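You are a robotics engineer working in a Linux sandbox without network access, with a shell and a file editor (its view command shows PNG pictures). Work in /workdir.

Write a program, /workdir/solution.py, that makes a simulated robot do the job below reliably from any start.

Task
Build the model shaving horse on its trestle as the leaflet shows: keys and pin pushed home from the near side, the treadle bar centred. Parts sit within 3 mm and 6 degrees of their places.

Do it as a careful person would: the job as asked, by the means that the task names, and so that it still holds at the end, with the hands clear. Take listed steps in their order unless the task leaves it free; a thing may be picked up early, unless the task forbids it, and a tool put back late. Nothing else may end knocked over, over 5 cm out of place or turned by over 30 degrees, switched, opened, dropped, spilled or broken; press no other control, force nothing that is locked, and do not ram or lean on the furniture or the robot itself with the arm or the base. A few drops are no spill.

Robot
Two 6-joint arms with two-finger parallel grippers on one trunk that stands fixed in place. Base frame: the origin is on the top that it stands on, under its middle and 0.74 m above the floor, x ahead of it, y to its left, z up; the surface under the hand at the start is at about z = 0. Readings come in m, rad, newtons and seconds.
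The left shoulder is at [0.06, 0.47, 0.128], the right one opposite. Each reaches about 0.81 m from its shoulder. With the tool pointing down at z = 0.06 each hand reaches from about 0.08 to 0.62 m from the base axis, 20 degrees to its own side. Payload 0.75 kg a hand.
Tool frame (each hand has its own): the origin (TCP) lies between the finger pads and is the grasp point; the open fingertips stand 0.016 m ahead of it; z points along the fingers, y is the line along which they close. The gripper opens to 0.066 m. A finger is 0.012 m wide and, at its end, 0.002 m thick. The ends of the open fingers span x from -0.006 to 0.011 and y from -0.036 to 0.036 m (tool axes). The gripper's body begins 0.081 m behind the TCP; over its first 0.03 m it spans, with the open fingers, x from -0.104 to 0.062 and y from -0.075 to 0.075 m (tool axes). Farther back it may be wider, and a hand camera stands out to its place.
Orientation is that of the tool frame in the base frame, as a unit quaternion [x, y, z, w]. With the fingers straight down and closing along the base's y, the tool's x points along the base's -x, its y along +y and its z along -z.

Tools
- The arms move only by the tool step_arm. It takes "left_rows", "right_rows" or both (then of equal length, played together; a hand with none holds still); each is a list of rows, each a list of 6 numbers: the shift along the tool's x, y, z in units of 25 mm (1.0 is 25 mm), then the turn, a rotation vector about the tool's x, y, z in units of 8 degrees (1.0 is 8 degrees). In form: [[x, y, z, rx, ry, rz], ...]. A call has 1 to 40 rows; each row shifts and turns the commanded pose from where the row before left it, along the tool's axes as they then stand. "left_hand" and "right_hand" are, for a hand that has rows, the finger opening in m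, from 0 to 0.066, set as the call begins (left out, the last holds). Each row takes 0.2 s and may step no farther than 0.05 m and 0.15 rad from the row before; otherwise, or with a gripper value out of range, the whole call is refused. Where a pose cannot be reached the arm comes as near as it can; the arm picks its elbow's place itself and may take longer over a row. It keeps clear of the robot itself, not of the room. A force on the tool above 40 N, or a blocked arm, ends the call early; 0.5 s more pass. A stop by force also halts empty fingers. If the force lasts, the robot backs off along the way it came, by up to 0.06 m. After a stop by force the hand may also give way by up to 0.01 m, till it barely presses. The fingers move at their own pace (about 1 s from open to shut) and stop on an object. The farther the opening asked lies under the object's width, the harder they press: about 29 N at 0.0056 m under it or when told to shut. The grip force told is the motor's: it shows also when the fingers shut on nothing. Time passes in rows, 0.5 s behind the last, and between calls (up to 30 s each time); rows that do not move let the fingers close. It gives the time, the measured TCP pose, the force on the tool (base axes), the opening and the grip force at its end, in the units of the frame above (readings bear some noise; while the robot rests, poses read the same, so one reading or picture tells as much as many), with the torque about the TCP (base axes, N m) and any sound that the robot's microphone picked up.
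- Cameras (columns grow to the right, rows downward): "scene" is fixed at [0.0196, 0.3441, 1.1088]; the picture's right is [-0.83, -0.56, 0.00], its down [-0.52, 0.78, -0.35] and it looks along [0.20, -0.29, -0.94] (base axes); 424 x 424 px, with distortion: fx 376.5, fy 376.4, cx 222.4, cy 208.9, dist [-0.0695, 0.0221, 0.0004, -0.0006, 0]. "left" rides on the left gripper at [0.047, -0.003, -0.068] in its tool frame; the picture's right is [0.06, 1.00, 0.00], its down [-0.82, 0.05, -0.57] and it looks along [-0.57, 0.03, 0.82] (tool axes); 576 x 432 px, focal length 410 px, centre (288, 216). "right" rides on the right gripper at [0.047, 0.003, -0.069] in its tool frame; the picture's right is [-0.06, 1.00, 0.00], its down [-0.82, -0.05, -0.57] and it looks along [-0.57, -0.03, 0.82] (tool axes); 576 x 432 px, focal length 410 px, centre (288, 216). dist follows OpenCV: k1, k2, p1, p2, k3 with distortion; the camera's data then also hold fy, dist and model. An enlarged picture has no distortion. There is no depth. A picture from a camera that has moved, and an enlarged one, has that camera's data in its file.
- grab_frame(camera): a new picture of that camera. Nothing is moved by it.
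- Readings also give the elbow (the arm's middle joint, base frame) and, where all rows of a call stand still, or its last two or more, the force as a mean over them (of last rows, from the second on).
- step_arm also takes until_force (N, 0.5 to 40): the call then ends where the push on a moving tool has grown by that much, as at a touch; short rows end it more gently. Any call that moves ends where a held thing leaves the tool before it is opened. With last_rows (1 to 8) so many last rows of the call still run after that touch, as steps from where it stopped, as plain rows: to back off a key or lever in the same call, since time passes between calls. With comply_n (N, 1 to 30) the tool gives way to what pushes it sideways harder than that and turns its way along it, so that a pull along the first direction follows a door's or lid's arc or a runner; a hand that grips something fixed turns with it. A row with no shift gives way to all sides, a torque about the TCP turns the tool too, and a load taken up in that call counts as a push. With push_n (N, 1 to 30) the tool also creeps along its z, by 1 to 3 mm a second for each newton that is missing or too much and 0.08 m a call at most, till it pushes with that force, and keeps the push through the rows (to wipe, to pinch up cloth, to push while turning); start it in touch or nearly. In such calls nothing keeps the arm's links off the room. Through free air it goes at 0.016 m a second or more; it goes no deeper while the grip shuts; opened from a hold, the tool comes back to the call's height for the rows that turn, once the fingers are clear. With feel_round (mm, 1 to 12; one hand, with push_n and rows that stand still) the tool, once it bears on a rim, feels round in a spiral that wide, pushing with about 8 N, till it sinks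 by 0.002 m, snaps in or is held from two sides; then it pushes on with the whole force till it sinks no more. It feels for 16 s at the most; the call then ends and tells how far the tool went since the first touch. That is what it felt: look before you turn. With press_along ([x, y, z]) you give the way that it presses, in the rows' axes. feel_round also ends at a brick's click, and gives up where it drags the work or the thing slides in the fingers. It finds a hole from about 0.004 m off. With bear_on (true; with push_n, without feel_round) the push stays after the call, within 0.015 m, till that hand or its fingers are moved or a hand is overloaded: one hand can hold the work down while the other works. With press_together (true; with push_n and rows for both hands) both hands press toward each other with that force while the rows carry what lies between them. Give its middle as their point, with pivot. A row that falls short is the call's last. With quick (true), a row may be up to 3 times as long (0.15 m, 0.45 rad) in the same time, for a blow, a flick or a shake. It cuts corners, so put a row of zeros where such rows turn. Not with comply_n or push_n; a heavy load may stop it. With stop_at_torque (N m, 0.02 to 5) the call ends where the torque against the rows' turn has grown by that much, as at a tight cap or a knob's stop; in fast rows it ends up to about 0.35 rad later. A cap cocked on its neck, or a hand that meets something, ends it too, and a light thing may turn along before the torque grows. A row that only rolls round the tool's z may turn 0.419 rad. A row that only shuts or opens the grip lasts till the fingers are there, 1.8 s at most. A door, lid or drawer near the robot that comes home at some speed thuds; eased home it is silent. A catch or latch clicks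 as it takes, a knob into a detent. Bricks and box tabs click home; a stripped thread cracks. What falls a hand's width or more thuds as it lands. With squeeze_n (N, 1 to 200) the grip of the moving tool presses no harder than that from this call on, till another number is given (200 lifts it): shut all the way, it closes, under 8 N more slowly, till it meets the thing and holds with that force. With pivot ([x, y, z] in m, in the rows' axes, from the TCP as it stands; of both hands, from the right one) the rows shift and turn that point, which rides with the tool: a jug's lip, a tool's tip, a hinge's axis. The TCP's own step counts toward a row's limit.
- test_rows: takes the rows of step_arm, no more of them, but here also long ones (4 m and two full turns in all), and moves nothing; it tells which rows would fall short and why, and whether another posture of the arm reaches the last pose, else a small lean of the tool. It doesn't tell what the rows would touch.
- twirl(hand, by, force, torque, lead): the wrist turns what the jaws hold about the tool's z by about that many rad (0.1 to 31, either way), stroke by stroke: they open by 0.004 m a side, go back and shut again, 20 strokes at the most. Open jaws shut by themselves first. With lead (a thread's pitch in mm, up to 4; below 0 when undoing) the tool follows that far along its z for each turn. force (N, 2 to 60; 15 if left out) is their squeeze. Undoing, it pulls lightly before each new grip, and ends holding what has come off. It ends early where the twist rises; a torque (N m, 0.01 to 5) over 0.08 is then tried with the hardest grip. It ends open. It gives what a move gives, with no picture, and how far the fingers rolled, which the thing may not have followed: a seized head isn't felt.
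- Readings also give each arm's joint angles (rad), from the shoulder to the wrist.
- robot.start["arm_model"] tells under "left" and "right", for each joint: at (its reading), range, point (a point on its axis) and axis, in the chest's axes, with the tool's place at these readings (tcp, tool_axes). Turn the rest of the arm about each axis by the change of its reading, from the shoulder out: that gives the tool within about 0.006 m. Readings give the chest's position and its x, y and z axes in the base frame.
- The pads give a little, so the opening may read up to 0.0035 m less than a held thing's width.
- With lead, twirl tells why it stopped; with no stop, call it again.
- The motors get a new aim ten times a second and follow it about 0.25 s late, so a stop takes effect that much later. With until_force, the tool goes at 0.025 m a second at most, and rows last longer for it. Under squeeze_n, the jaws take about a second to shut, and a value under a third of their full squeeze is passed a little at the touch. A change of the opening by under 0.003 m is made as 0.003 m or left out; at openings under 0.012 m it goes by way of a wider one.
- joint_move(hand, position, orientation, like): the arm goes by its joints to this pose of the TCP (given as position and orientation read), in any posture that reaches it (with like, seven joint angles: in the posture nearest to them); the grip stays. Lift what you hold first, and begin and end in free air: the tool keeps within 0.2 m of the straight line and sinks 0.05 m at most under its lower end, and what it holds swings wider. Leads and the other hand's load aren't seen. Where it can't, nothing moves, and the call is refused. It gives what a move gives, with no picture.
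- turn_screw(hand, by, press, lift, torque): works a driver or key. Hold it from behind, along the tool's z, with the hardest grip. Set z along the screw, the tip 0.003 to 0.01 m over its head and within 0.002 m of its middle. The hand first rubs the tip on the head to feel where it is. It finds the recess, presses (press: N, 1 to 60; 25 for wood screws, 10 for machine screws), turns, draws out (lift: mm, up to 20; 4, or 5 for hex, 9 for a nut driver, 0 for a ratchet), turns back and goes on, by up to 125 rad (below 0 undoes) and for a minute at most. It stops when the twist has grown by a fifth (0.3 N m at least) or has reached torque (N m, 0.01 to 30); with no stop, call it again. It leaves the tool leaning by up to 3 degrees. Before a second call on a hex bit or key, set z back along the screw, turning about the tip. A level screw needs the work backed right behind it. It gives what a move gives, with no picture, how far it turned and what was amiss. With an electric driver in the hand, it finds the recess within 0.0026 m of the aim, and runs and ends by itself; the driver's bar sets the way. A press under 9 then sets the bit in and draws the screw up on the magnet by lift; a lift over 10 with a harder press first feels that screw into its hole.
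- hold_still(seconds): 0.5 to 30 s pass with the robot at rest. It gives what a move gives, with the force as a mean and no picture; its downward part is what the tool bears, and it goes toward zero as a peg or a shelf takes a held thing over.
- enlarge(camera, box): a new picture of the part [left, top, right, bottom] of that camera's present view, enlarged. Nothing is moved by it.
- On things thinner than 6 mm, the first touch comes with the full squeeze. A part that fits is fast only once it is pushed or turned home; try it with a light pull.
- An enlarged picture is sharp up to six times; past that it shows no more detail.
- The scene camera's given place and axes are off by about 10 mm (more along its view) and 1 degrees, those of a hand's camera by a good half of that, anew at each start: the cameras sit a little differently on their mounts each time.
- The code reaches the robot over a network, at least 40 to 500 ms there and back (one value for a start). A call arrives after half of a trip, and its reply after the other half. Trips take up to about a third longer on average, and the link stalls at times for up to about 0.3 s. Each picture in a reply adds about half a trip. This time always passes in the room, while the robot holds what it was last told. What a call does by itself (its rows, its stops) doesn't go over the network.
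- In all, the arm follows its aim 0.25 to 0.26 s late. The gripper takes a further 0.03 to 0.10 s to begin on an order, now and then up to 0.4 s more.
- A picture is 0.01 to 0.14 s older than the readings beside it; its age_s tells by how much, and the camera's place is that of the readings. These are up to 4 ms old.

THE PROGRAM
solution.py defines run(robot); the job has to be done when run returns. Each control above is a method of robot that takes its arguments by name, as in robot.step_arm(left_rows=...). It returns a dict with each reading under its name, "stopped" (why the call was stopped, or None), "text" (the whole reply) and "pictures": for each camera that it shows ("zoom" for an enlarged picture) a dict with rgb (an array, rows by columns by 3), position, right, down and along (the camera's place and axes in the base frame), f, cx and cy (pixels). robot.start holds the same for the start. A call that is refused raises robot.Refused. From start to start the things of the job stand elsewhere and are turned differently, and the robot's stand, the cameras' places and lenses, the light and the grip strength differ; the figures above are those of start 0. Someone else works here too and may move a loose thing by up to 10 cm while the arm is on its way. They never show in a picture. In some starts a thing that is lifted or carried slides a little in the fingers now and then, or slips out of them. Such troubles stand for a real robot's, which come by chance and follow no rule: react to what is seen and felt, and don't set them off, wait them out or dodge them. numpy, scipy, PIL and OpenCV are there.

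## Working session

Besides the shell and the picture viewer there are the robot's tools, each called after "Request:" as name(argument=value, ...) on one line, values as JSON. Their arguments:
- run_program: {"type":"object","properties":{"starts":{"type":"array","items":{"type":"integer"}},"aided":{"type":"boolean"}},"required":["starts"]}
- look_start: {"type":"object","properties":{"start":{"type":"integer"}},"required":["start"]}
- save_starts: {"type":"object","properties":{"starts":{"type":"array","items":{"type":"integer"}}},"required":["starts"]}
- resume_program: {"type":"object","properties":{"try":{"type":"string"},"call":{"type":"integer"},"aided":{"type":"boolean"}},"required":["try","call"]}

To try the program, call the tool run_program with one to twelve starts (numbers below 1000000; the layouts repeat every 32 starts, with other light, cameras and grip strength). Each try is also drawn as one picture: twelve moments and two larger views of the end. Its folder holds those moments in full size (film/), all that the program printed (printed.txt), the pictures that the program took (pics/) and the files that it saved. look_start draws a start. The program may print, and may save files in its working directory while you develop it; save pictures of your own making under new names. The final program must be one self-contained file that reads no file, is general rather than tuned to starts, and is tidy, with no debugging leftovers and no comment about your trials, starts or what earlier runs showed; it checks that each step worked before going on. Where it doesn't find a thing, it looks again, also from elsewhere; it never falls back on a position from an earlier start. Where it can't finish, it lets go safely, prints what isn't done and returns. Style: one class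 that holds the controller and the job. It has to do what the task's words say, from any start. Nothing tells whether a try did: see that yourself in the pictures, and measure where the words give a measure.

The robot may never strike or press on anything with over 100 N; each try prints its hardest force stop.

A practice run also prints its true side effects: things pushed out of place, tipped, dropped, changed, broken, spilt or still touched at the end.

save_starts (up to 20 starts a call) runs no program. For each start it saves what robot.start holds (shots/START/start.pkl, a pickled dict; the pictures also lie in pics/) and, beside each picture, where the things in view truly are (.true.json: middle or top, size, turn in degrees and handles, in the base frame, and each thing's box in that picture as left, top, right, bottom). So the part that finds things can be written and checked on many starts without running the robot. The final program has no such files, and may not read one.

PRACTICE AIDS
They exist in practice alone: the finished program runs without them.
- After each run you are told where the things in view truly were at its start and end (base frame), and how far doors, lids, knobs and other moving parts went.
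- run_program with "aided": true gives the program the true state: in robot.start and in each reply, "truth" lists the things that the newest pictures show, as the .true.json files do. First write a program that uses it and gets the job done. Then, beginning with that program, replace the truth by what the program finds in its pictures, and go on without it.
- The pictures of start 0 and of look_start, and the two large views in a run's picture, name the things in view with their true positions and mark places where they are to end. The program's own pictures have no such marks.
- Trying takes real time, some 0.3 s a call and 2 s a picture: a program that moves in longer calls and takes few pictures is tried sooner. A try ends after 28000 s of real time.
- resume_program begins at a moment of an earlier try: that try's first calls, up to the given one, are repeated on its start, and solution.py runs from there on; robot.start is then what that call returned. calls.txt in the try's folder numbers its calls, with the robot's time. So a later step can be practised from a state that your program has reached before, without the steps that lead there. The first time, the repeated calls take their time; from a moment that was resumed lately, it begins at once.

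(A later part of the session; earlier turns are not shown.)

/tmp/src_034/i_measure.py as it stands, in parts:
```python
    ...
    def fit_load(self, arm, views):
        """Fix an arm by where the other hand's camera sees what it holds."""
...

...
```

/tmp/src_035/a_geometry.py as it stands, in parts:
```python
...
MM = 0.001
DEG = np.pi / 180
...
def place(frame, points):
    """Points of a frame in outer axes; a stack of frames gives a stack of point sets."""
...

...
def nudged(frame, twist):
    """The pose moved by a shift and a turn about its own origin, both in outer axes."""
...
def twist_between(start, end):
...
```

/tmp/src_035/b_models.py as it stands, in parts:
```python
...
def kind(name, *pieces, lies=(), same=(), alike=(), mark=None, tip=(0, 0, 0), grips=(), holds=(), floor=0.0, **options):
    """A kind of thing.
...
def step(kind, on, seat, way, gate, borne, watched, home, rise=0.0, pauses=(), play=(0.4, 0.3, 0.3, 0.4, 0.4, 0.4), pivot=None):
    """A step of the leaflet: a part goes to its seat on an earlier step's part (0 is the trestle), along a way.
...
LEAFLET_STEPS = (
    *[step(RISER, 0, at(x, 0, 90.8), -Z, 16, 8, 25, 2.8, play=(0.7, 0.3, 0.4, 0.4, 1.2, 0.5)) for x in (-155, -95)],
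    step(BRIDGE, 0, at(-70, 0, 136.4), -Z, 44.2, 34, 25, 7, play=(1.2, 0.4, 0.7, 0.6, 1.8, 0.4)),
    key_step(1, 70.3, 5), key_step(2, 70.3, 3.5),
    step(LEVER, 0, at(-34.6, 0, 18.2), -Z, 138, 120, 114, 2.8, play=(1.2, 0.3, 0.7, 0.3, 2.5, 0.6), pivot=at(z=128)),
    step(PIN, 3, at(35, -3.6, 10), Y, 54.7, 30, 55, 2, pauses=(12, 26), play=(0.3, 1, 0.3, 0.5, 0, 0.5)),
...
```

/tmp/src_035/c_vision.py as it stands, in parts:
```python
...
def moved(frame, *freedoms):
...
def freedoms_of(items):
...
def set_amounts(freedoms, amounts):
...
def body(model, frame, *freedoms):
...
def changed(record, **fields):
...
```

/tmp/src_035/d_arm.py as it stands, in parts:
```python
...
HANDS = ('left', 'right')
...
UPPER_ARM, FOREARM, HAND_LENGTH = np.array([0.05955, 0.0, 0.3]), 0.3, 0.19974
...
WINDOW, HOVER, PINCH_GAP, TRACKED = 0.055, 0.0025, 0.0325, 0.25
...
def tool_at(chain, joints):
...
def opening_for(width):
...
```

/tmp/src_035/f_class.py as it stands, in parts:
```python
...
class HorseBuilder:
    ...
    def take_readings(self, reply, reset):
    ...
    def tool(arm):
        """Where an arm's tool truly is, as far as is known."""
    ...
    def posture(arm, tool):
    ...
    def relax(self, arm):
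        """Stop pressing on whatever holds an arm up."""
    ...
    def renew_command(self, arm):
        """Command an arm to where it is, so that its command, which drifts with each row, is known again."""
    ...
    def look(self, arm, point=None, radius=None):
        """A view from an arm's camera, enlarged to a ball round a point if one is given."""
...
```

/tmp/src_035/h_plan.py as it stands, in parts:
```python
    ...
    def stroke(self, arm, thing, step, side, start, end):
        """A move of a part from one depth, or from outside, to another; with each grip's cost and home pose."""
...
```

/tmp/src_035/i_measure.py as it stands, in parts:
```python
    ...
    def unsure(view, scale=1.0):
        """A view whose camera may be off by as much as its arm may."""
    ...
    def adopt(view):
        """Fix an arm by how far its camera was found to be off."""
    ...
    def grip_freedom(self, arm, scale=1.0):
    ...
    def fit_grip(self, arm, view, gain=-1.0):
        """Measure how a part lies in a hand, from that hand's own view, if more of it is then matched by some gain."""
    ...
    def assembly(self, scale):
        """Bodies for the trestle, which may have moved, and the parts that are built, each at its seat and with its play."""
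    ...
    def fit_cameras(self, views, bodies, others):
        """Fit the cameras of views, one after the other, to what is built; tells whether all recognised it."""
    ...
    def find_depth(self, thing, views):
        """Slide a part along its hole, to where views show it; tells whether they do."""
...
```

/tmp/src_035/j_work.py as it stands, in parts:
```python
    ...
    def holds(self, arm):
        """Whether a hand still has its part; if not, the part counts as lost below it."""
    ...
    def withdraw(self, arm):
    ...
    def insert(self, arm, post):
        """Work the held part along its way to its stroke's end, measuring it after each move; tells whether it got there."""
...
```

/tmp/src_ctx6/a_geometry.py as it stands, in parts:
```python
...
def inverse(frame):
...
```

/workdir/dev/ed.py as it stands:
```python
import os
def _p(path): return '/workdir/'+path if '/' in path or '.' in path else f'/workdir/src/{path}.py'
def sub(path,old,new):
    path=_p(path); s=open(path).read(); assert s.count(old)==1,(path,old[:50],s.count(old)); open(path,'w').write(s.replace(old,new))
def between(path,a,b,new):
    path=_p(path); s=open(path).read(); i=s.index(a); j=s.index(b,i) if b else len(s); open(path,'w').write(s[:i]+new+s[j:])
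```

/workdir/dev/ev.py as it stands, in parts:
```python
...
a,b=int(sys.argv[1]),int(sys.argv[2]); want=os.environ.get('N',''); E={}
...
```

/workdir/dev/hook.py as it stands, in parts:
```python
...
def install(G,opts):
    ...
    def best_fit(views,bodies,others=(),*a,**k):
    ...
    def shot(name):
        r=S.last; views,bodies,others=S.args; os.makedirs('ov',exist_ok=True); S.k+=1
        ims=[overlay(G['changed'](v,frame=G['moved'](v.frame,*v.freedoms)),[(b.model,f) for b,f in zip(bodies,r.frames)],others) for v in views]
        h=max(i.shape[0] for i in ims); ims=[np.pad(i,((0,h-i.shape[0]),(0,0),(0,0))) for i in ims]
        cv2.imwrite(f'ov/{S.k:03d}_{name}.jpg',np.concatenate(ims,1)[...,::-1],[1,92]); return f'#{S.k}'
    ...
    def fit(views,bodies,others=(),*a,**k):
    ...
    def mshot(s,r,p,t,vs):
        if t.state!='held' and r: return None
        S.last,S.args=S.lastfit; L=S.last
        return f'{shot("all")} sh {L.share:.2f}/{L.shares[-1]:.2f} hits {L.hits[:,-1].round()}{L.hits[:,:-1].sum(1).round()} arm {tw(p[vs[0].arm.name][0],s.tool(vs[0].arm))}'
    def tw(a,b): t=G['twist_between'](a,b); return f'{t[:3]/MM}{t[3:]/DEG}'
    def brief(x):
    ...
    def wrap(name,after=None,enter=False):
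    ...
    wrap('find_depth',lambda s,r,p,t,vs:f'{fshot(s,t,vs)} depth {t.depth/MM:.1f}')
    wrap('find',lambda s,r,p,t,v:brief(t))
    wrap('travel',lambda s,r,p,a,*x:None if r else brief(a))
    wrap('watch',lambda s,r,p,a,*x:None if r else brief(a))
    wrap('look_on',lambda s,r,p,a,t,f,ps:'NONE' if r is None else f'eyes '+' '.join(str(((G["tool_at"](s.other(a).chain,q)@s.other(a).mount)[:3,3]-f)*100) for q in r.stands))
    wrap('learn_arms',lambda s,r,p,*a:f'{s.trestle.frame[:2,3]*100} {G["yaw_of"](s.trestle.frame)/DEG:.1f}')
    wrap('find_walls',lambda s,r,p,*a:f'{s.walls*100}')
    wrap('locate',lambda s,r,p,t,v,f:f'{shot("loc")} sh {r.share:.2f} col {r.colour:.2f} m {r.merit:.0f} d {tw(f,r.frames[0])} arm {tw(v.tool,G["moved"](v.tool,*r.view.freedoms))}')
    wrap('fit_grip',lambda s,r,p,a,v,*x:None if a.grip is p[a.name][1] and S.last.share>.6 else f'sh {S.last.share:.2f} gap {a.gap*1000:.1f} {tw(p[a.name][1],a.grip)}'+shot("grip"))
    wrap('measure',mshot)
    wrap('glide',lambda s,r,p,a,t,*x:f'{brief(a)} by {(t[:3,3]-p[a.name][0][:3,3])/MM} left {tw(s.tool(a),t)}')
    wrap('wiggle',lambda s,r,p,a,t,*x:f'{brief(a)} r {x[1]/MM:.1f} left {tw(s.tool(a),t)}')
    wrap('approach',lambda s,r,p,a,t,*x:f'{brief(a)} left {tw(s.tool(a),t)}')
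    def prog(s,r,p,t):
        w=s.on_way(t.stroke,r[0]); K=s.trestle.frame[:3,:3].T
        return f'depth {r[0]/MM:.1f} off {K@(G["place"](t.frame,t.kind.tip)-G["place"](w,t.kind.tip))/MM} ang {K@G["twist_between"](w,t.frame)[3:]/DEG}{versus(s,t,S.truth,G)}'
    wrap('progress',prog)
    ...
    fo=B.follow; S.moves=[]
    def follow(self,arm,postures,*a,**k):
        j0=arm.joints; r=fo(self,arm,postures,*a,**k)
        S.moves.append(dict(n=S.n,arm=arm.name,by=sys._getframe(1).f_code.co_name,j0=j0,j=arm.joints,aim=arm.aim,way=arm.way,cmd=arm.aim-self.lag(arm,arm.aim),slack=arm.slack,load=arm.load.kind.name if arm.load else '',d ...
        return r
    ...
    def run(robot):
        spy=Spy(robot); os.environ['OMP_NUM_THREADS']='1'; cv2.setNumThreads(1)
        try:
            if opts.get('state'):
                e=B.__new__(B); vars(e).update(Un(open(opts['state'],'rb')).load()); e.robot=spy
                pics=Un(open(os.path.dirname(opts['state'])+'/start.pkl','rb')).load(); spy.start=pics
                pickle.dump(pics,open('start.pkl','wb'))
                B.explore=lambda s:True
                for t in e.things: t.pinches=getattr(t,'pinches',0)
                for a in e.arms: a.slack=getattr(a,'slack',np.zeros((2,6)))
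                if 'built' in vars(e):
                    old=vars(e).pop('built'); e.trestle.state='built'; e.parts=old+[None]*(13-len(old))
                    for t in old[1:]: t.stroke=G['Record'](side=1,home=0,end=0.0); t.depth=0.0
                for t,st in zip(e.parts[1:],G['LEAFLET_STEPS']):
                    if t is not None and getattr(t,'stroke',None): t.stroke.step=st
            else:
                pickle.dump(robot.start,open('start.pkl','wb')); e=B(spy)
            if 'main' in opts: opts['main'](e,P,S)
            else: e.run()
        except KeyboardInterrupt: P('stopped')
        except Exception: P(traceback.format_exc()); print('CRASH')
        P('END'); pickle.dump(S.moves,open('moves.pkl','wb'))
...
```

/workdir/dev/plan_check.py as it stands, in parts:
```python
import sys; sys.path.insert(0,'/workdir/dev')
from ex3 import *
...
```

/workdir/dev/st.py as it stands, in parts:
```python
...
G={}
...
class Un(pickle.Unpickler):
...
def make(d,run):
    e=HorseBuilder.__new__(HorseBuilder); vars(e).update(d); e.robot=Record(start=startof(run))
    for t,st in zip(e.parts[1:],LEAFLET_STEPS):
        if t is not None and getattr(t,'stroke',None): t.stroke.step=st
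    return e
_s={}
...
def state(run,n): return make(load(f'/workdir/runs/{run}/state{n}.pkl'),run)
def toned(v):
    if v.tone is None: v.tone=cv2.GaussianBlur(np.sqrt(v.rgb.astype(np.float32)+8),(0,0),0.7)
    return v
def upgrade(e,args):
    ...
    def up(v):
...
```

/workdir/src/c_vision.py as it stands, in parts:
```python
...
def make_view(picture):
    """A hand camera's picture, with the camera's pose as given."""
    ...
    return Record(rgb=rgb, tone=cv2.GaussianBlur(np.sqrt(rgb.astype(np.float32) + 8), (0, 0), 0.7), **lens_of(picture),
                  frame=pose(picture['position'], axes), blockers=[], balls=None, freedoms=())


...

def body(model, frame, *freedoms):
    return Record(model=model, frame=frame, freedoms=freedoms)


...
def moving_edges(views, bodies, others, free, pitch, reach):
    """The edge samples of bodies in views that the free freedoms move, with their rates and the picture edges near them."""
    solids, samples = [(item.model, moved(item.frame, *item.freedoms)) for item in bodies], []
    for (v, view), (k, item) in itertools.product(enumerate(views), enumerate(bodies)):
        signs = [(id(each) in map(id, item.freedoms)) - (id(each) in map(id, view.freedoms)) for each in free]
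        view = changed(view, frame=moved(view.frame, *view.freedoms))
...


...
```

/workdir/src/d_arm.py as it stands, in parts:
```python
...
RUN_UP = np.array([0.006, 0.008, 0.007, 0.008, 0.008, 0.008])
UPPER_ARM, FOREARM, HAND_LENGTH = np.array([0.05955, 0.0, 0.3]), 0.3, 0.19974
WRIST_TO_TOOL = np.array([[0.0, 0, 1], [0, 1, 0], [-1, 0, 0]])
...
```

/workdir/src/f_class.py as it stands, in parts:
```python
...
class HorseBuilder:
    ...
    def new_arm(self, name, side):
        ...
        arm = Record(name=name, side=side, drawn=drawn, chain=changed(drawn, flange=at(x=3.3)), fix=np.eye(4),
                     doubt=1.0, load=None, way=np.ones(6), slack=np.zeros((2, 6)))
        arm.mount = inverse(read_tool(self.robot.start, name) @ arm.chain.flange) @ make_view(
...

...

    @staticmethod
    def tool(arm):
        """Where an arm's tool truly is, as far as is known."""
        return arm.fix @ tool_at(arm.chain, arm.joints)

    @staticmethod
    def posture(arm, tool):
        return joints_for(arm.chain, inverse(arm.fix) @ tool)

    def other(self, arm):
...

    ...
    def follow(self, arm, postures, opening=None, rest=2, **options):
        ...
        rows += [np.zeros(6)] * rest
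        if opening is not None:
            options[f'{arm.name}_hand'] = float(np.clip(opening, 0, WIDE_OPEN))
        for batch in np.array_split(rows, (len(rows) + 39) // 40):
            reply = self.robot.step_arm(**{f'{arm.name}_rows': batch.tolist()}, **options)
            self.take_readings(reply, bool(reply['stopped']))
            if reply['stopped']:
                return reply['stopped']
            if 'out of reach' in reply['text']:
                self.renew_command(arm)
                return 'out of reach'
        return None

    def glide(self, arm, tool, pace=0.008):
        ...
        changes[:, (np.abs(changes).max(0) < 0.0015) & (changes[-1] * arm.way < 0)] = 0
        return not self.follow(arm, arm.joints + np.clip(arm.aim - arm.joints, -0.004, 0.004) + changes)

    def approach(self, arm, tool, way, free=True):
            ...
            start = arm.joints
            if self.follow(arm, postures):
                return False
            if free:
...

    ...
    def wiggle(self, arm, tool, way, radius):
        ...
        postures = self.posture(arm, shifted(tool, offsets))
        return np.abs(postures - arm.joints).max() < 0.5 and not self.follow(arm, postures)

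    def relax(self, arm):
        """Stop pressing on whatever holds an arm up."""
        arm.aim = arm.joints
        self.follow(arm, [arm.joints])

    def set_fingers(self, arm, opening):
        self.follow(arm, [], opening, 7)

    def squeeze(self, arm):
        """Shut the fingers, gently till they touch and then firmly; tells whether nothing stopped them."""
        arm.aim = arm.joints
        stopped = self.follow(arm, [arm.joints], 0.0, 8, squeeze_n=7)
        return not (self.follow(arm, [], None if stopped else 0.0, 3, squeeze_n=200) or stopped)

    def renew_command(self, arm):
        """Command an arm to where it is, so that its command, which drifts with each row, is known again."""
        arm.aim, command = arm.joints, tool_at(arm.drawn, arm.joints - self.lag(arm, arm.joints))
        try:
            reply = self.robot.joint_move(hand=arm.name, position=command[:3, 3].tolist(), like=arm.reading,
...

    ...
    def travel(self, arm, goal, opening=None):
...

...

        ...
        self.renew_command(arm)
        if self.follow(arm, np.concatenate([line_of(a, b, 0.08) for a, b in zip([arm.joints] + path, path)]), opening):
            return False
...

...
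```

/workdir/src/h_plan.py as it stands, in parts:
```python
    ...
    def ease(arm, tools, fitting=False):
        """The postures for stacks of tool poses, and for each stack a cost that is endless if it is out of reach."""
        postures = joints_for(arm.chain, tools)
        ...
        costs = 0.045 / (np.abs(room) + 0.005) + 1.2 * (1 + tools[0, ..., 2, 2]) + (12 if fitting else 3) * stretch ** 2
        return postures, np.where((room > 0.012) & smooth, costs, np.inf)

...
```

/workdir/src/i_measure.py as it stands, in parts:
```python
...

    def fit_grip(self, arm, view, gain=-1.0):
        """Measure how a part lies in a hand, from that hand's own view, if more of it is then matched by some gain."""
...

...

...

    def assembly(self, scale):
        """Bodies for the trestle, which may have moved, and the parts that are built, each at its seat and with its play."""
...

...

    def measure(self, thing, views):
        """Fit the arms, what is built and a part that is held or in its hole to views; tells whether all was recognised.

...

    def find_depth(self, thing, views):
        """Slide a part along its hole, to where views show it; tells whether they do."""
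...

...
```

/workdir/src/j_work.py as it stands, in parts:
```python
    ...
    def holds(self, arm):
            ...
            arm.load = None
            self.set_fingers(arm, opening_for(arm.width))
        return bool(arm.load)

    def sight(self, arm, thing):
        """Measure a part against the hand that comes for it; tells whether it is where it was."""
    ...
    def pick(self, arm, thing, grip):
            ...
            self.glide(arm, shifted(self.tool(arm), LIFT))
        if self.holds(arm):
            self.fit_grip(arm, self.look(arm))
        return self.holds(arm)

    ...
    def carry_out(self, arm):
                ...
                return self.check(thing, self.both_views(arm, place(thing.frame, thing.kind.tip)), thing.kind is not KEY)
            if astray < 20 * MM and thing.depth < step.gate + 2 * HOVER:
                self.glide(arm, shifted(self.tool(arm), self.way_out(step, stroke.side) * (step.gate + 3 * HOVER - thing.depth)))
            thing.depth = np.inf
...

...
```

View /tmp/m.png

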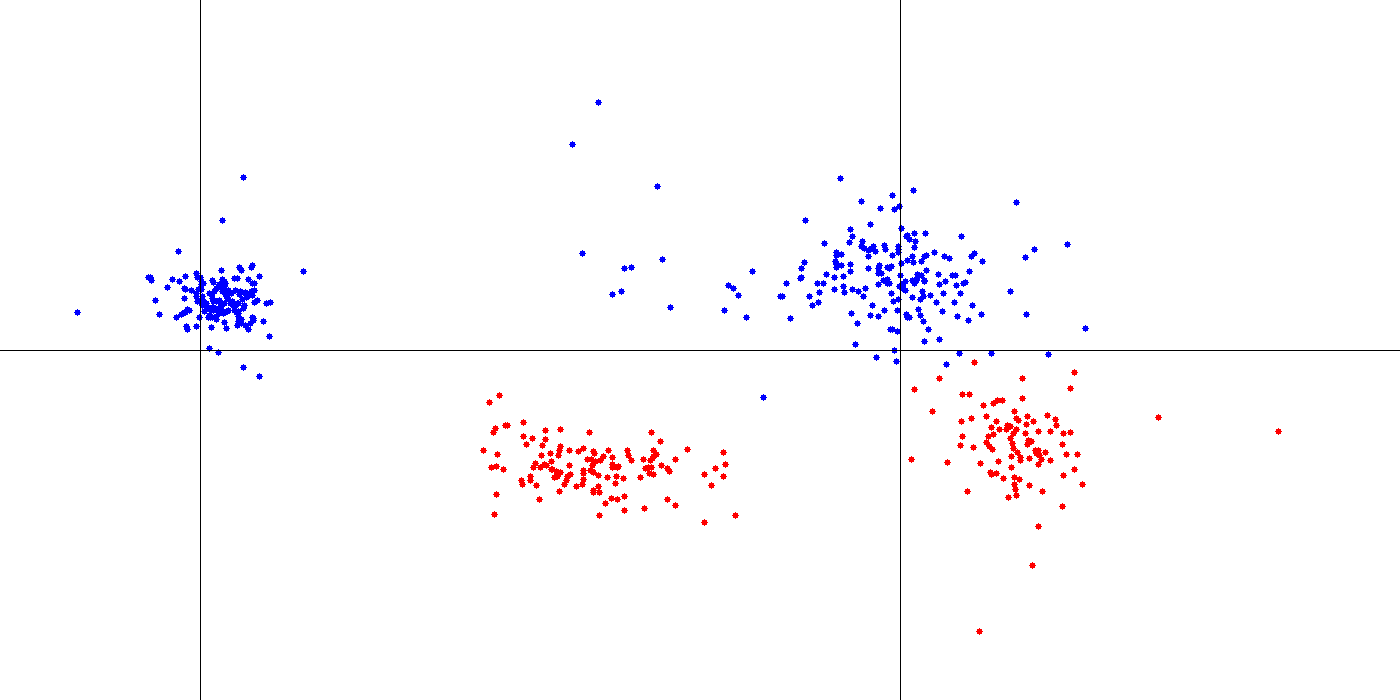

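```bash
cd /workdir; python3 - <<'E'
import sys; sys.path.insert(0,'/workdir/dev')
from ed import *
between('f_class',"    @staticmethod\n    def lag(","    @staticmethod\n    def learn_lag",'''    @staticmethod
    def lag(arm, joints, resting=False):
        """By how much friction and weight leave each joint off its command: the way that it last moved, or so that it stays."""
        reach = np.linalg.norm(place(inverse(arm.drawn.base) @ tool_at(arm.drawn, joints), -0.08 * Z)[:2])
        back, forth = arm.slack + [[0.003, 0.012 + 0.06 * reach, 0.015, 0.003, 0.003, 0.003],
                                   [-0.003, 0.002, -0.004, -0.003, -0.003, -0.003]]
        return forth + (back - forth) * (NO_CREEP if resting else arm.way < 0)

''')
between('f_class',"    def follow(","        if opening is not None:\n            options",'''    def rows_to(self, arm, joints, resting=False):
        """The rows that take an arm's command to where it brings the joints to a posture."""
        twist, rows = twist_between(arm.command, tool_at(arm.drawn, joints - self.lag(arm, joints, resting))), []
        count = int(max(np.linalg.norm(twist[:3]) / 0.049, np.linalg.norm(twist[3:]) / 0.147)) + 1
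        for _ in range(count):
            back = arm.command[:3, :3].T
            rows.append(np.r_[back @ twist[:3] / 0.025, back @ twist[3:] / (8 * DEG)] / count)
            arm.command = nudged(arm.command, twist / count)
        return rows

    def follow(self, arm, postures, opening=None, rest=3, **options):
        """Lead an arm through postures, one to a row, and ease off so that it does not creep on; gives why it stopped."""
        rows = []
        for joints in postures:
            change = joints - arm.aim
            arm.way, arm.aim = np.where(np.abs(change) > 1e-4, np.sign(change), arm.way), joints
            rows += self.rows_to(arm, joints)
        rows += [np.zeros(6)] * rest + self.rows_to(arm, arm.aim, True)
''')
sub('f_class',"""            self.take_readings(reply, bool(reply['stopped']))
            if reply['stopped']:
                return reply['stopped']
            if 'out of reach' in reply['text']:
                self.renew_command(arm)
                return 'out of reach'
        return None
""","""            self.take_readings(reply, bool(reply['stopped']))
            if reply['stopped'] or 'out of reach' in reply['text']:
                arm.troubles.append(arm.joints)
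                if not reply['stopped']:
                    self.renew_command(arm)
                return False
        return True
""")
sub('f_class',"so that it does not creep on; gives why it stopped.","so that it does not creep on; tells whether nothing stopped it.")
sub('f_class',"return not self.follow(arm, arm.joints + np.clip","return self.follow(arm, arm.joints + np.clip")
sub('f_class',"            if self.follow(arm, postures):\n","            if not self.follow(arm, postures):\n")
sub('f_class',"< 0.5 and not self.follow(arm, postures)","< 0.5 and self.follow(arm, postures)")
sub('f_class',"        if self.follow(arm, np.concatenate(","        if not self.follow(arm, np.concatenate(")
between('f_class',"    def relax(","    def renew_command",'''    def relax(self, arm):
        """Stop pressing on whatever holds an arm up."""
        arm.aim = arm.joints
        self.follow(arm, [], rest=0)

    def set_fingers(self, arm, opening):
        self.follow(arm, [], opening, 6)

    def squeeze(self, arm):
        """Shut the fingers, gently till they touch and then firmly; tells whether nothing stopped them."""
        self.relax(arm)
        free = self.follow(arm, [], 0.0, 8, squeeze_n=7)
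        return self.follow(arm, [], 0.0 if free else None, 2, squeeze_n=200) and free

''')
sub('f_class',"tool_at(arm.drawn, arm.joints - self.lag(arm, arm.joints))\n        try","tool_at(arm.drawn, arm.joints - self.lag(arm, arm.joints, True))\n        try")
sub('f_class',"slack=np.zeros((2, 6)))","slack=np.zeros((2, 6)), troubles=[])")
sub('d_arm',"UPPER_ARM, FOREARM, HAND_LENGTH =","NO_CREEP = np.array([0.45, 0.3, 0.43, 0.4, 0.4, 0.5])\nUPPER_ARM, FOREARM, HAND_LENGTH =")
sub('h_plan',"""        return postures, np.where((room > 0.012) & smooth, costs, np.inf)""","""        for trouble in arm.troubles:
            costs += 1.5 * np.exp(-np.sum((postures[0] - trouble) ** 2, -1) / 0.3 ** 2)
        return postures, np.where((room > 0.012) & smooth, costs, np.inf)""")
sub('h_plan','''and for each stack a cost that is endless if it is out of reach."""''','''and for each stack a cost.

        That is endless out of reach, and high near joint limits and where the arm has had trouble before.
        """''')
# creep between views
sub('c_vision',"blockers=[], balls=None, freedoms=())","blockers=[], balls=None, freedoms=(), creep=np.eye(4))")
sub('c_vision',"""def body(model, frame, *freedoms):
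    return Record(model=model, frame=frame, freedoms=freedoms)""","""def body(model, frame, *freedoms, held=False):
    \"\"\"A model to be fitted; one that is held has moved in each view by that view's creep.\"\"\"
    return Record(model=model, frame=frame, freedoms=freedoms, held=held)""")
sub('c_vision',"""    solids, samples = [(item.model, moved(item.frame, *item.freedoms)) for item in bodies], []
    for (v, view), (k, item) in itertools.product(enumerate(views), enumerate(bodies)):
""","""    frames, samples = [moved(item.frame, *item.freedoms) for item in bodies], []
    for (v, view), (k, item) in itertools.product(enumerate(views), enumerate(bodies)):
        solids = [(each.model, view.creep @ frame if each.held else frame) for each, frame in zip(bodies, frames)]
""")
between('i_measure',"    def fit_grip(","    def assembly",'''    def fit_grip(self, arm, view):
        """How a part lies in a hand by that hand's own view, and by which share it is matched better than it was."""
        others, best = self.solids([arm.load]), None

        def held(scale):
            return [body(arm.load.kind.model, view.tool @ arm.grip, self.grip_freedom(arm, scale))]

        for scale, count in ((1, 2), (4, 6)):
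            result = best_fit([view], held(scale), others, count=count)
            best = result if best is None or result.merit > 1.05 * best.merit else best
            if best.share >= arm.grip_share:
                break
        arm.grip_share = min(0.9 * best.share, 0.7)
        return inverse(view.tool) @ best.frames[0], best.share - fit([view], held(0.05), others, spread=0.9).share

''')
between('i_measure',"    def measure(self","    def find_depth",'''    def fit_load(self, arm, views, bodies):
        """Fit the part that an arm holds, as it lay in the hand or as it may have slipped, along with all else."""
        thing, own, results = arm.load, views[0], []
        slipped, gain = self.fit_grip(arm, own)
        slip = self.grip_freedom(arm, 0.6 if thing.depth > thing.stroke.step.gate - 10 * MM else 0.3)
        views = [changed(view, creep=view.blockers[HANDS.index(arm.name)][1] @ inverse(own.tool)) for view in views]
        free, others = [*freedoms_of([*views, *bodies]), slip], self.solids([*self.built, thing])
        start = np.concatenate([each.amounts for each in free])
        for grip in [arm.grip, slipped][:1 + (gain > 0.1)]:
            load = body(thing.kind.model, own.tool @ grip, *own.freedoms, slip, held=True)
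            set_amounts(free, start)
            best_fit(views, [*bodies, load], others, load.freedoms, 4)
            results.append(fit(views, [*bodies, load], others, free))
        best = max(results, key=lambda result: result.merit)
        set_amounts(free, best.amounts)
        return best

    def measure(self, thing, views):
        """Fit the arms, what is built and a part that is held or in its hole to views; tells whether all was recognised.

        The first view is from the hand at work.
        """
        arm, bodies = views[0].arm, self.assembly(max(view.doubt for view in views))
        views, others = [self.unsure(view) for view in views], self.solids(self.built)
        if not self.fit_cameras(views[bool(arm.load):], bodies, others):
            return False
        result = self.fit_load(arm, views, bodies) if arm.load else fit(views, bodies, others)
        if min(result.share, result.shares[-1] if arm.load else 1) < 0.4:
            return False
        for view in views:
            self.adopt(view)
        for each, frame in zip(self.built, result.frames):
            each.frame = frame
        if arm.load:
            arm.grip = inverse(moved(views[0].tool, *views[0].freedoms)) @ result.frames[-1]
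            thing.frame = self.tool(arm) @ arm.grip
            return True
        return self.find_depth(thing, [changed(view, frame=moved(view.frame, *view.freedoms)) for view in views])

''')
sub('j_work',"""        if self.holds(arm):
            self.fit_grip(arm, self.look(arm))
        return self.holds(arm)""","""        if self.holds(arm):
            arm.grip = self.fit_grip(arm, self.look(arm))[0]
        return self.holds(arm)""")
sub('j_work',"                    self.fit_grip(arm, self.look(arm))\n","                    arm.grip = self.fit_grip(arm, self.look(arm))[0]\n")
sub('j_work',"""            if astray < 20 * MM and thing.depth < step.gate + 2 * HOVER:
""","""            arm.troubles.append(arm.joints)
            if (post or astray < 20 * MM) and thing.depth < step.gate + 2 * HOVER:
""")
sub('j_work',"""            self.set_fingers(arm, opening_for(arm.width))
            self.withdraw(arm)
            return False
        arm.grip = inverse""","""            arm.troubles.append(arm.joints)
            self.set_fingers(arm, opening_for(arm.width))
            self.withdraw(arm)
            return False
        arm.grip = inverse""")
sub('dev/hook.py',"""    wrap('fit_grip',lambda s,r,p,a,v,*x:None if a.grip is p[a.name][1] and S.last.share>.6 else f'sh {S.last.share:.2f} gap {a.gap*1000:.1f} {tw(p[a.name][1],a.grip)}'+shot("grip"))""",
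"""    wrap('fit_grip',lambda s,r,p,a,v,*x:None if r[1]<0.1 and S.last.share>.5 else f'sh {S.last.share:.2f} gain {r[1]:.2f} gap {a.gap*1000:.1f} {tw(a.grip,r[0])}'+shot("grip"))""")
sub('dev/hook.py',"stop=r,","stop=not r,")
sub('dev/hook.py',"""[(b.model,f) for b,f in zip(bodies,r.frames)],others) for v in views]""","""[(b.model,v.creep@f if b.held else f) for b,f in zip(bodies,r.frames)],others) for v in views]""")
sub('dev/hook.py',"""arm {tw(p[vs[0].arm.name][0],s.tool(vs[0].arm))}'
""","""arm {tw(p[vs[0].arm.name][0],s.tool(vs[0].arm))}'+(f' grip {tw(p[vs[0].arm.name][1],vs[0].arm.grip)} creep {np.linalg.norm(G["twist_between"](vs[0].tool,S.args[0][-1].creep@vs[0].tool)[:3])/MM:.1f}' if vs[0].arm.load else '')
""")
sub('dev/hook.py',"for a in e.arms: a.slack=getattr(a,'slack',np.zeros((2,6)))","for a in e.arms: a.troubles=getattr(a,'troubles',[])")
sub('dev/st.py',"def toned(v):\n","def toned(v):\n    v.creep=np.eye(4)\n")
sub('dev/st.py',"    for t,st in zip(e.parts[1:],LEAFLET_STEPS):\n        if t is not None and getattr(t,'stroke',None): t.stroke.step=st\n    return e","    for a in e.arms: a.troubles=getattr(a,'troubles',[])\n    for t,st in zip(e.parts[1:],LEAFLET_STEPS):\n        if t is not None and getattr(t,'stroke',None): t.stroke.step=st\n    return e")
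E
cat dev/ev.py dev/sh.py
```

```text
"""Evaluate measure() on the corpus, from the recorded state with fixes forgotten (RESET=1) or as recorded."""
import sys,time; from cor import *
np.set_printoptions(precision=1)
for e_ in os.environ.get('SET','').split(';'): exec(e_,G)
a,b=int(sys.argv[1]),int(sys.argv[2]); want=os.environ.get('N',''); E={}
for run in sys.argv[3:]:
  out=[]
  for n,e,thing,vs,truth in prepared(run,a,b):
    tag=str(len(vs)) if thing.state=='held' else 'c'
    if want and tag not in want: continue
    if thing.kind.name.split()[-1] not in os.environ.get('K',thing.kind.name): continue
    ok=e.measure(thing,vs); r=err(e,thing,truth)
    if r is None: continue
    if ok: E.setdefault((run[9:],thing.kind.name[:7],tag),[]).append(r)
    if not ok or np.linalg.norm(r)>float(os.environ.get('TH',2)): out.append(f"{n}{thing.kind.name[:2]}{tag}{'' if ok else '!'}{r}".replace('  ',' ').replace('[ ','[').replace(' ]',']'))
  print(run,' '.join(out))
for k,v in E.items(): print(*k,len(v),'mean',np.mean(v,0),'sd',np.std(v,0))
"""sh.py run n1 n2..: overlays of measure() on corpus records."""
import sys; from cor import *
np.set_printoptions(precision=1)
run=sys.argv[1]; ims=[]; L={}
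f0=G['fit']
def fit(views,bodies,others=(),*a,**k):
    r=f0(views,bodies,others,*a,**k)
    if not a and not k: L['x']=([changed(v,frame=moved(v.frame,*v.freedoms)) for v in views],[(b.model,f) for b,f in zip(bodies,r.frames)],others,r)
    return r
G['fit']=fit
for n in map(int,sys.argv[2:]):
  for n,e,thing,vs,truth in prepared(run,n,n):
    ok=e.measure(thing,vs); V,items,o,r=L['x']
    if thing.state!='held': items=items+[(thing.kind.model,thing.frame)]; o=e.solids(e.built+[thing])
    print(n,ok,err(e,thing,truth),r.shares,r.hits.sum(1).round(),r.hits[:,-1].round(),r.amounts.reshape(-1,6)[:len(V)].ravel())
    ims+=[overlay(v,items,o) for v in V[int(os.environ.get('FROM',0)):]]
show(ims,int(os.environ.get('COLS',len(V)-int(os.environ.get('FROM',0)))))
```

```bash
cd /workdir/dev; sed -i "s/    if not a and not k: L\['x'\]=(\[changed(v,frame=moved(v.frame,\*v.freedoms)) for v in views\]/    L['x']=([changed(v,frame=moved(v.frame,*v.freedoms)) for v in views]/" sh.py; (RESET=1 N=3 timeout 570 python3 ev.py 0 2000 035_start103 & RESET=1 N=3 timeout 570 python3 ev.py 0 1400 035_start106 035_start133; wait)
```

```text
035_start103 538ke3[-1.  0.8 2.] 551ke3[-1.3 2.7 -2.4] 562ke3![-2.6 -0.3 0.2] 613ke3[-0.6 0.2 4.2] 633ke3![-6.1 3.7 4.7] 648ke3[-5.  0.9 -4.5] 659ke3[-4.8 4.1 4.1] 679ke3![-3.2 1.4 6.5] 870ke3[-1.4 1.4 -0.5] 994ke3[-1.8 1.5 0.1] 1008ke3[-1.7 1.2 0.2] 1110le3[-0.4 1.5 1.6] 1118le3[-0.6 2.2 1.1] 1125le3[-0.4 2.6 1.4] 1304tr3[0.5 2. -0.4] 1509he3[-0.6 2.4 0.3] 1520he3[-0.6 2.7 -0.2] 1528he3[-1.4 2.5 0.1] 1537he3[-1.1 2.2 0.5] 1544he3[-1.2 1.9 0.1] 1557he3[-0.7 1.9 0.6] 1571he3[-1.2 2.3 -0.3] 1631ke3[-1.7 1.4 -0.4]
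103 riser 3 9 mean [-0.5  0.3  0.6] sd [0.2 0.4 0.2]
103 bridge 3 19 mean [0.1 0.4 0.2] sd [0.6 0.4 0.4]
103 key 3 20 mean [-1.5  1.3  0.1] sd [1.2 0.8 1.8]
103 lever 3 6 mean [-0.7  1.4  1.1] sd [0.3 0.8 0.4]
103 pin 3 4 mean [-0.7  0.7  0.2] sd [0.3 0.1 0.3]
103 treadle 3 6 mean [-0.3  0.7 -0.4] sd [0.9 0.8 0.4]
103 head 3 8 mean [-0.9  2.2  0.2] sd [0.3 0.3 0.3]
103 seat 3 2 mean [ 0.3 -0.7 -0.2] sd [0.4 0.3 0.3]
103 pad 3 8 mean [-0.2 -0.8  0. ] sd [0.4 0.3 0.5]
035_start106 190ri3[-1.7 -1.4 0.9] 407ke3[0.1 -1.9 -0.9] 422ke3[-1.5 -2.1 -1.3] 434ke3[-1.7 -1.6 -1.] 456ke3[-1.6 -1.6 -0.9] 464ke3[-2.3 -0.6 -1.2] 476ke3[-0.6 -2. -0.7] 486ke3[-1.1 -1.6 -1.] 504ke3[-2.4 -0.8 -1.1] 512ke3[-3.2 -0. -1.6] 522ke3[-1.2 -1.5 -1.] 529ke3[-1.4 -2.1 -0.8] 676ke3[-1.6 -1.2 0.6] 690ke3[-2.2 -0.1 0.1]
035_start133 1236he3[-0.8 1.9 -0.2] 1262he3[-0.9 2.3 -0.7] 1277he3[-1.  2.1 -0.] 1291he3[-0.1 2.7 -0.9] 1299he3[-0.2 2.3 -0.] 1314he3[0.2 3.2 -0.6] 1324he3[-0.9 2.7 -1.1]
106 riser 3 5 mean [-1.1 -1.3  0.6] sd [0.4 0.3 0.3]
106 bridge 3 6 mean [-0.6 -0.5  0.6] sd [0.4 0.4 0.3]
106 key 3 22 mean [-1.5 -1.1 -0.6] sd [0.7 0.7 0.6]
106 lever 3 6 mean [-0.1 -0.2  0.7] sd [0.4 0.6 0.4]
133 riser 3 8 mean [-0.9  0.4  0.5] sd [0.3 0.3 0.3]
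133 bridge 3 13 mean [-0.3  0.2  0.4] sd [0.7 0.3 0.3]
133 key 3 8 mean [-0.5 -0.2 -0.1] sd [0.4 0.4 0.3]
133 lever 3 2 mean [0.1 0.4 1.2] sd [0.1 0.2 0.2]
133 pin 3 4 mean [-0.4  0.7 -0. ] sd [0.2 0.3 0.2]
133 treadle 3 5 mean [ 1.1  0.6 -0.5] sd [0.3 0.3 0.5]
133 head 3 10 mean [-0.6  2.2 -0.4] sd [0.4 0.5 0.4]
```

```bash
cd /workdir/dev; W=200 ../lg 035_start103 1590 1610 'ERR'; RESET=1 timeout 300 python3 sh.py 035_start103 551 648 1537
```

```text
1591 depth 9.6 off [-0.7 0.3 -0.] ang [-0.1 0.7 0.3] ERR [-1.4 1.7 -0.2] 
1594 depth 0.0 off [-0.4 0.5 -0.] ang [0.4 0.3 -0.2] ERR [-2.1 1.5 0.2] 
1594 depth 0.0 off [-0.4 0.5 -0.] ang [0.4 0.3 -0.2] ERR [-2.1 1.5 0.2] 
1600 depth -0.1 off [-0.5 0.3 -0.] ang [0.3 -0.1 -0.2] ERR [-1.2 1.3 -0.] 
551 True [-1.3  2.7 -2.4] [0.5 0.3 0.3 0.3 0.5] [226. 243. 267.] [55. 44. 29.] [-0.6  0.  -1.3 -0.5 -0.  -0.6 -0.6  0.6 -1.2 -0.5 -0.   0.1  0.3  0.3 -1.8  1.4  2.   0.1]
648 True [-5.   0.9 -4.5] [0.6 0.4 0.5 0.4 0.5] [197. 361. 360.] [81. 31. 49.] [-0.9  0.4 -1.8 -1.3 -0.6  0.4 -2.9 -0.1 -2.5 -0.2 -1.3  0.1 -1.9  0.  -1.9 -0.5 -1.7  0.1]
1537 True [-1.1  2.2  0.5] [0.8 0.  0.5 0.7 0.  0.7 0.6 0.7 0.  0.8] [339. 595. 620.] [325. 236. 219.] [-0.   0.   0.   0.2  0.6  0.  -0.1  0.1 -0.2 -0.3  0.6 -0.4  0.3 -0.2 -0.4  0.1  0.6 -0.5]
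```

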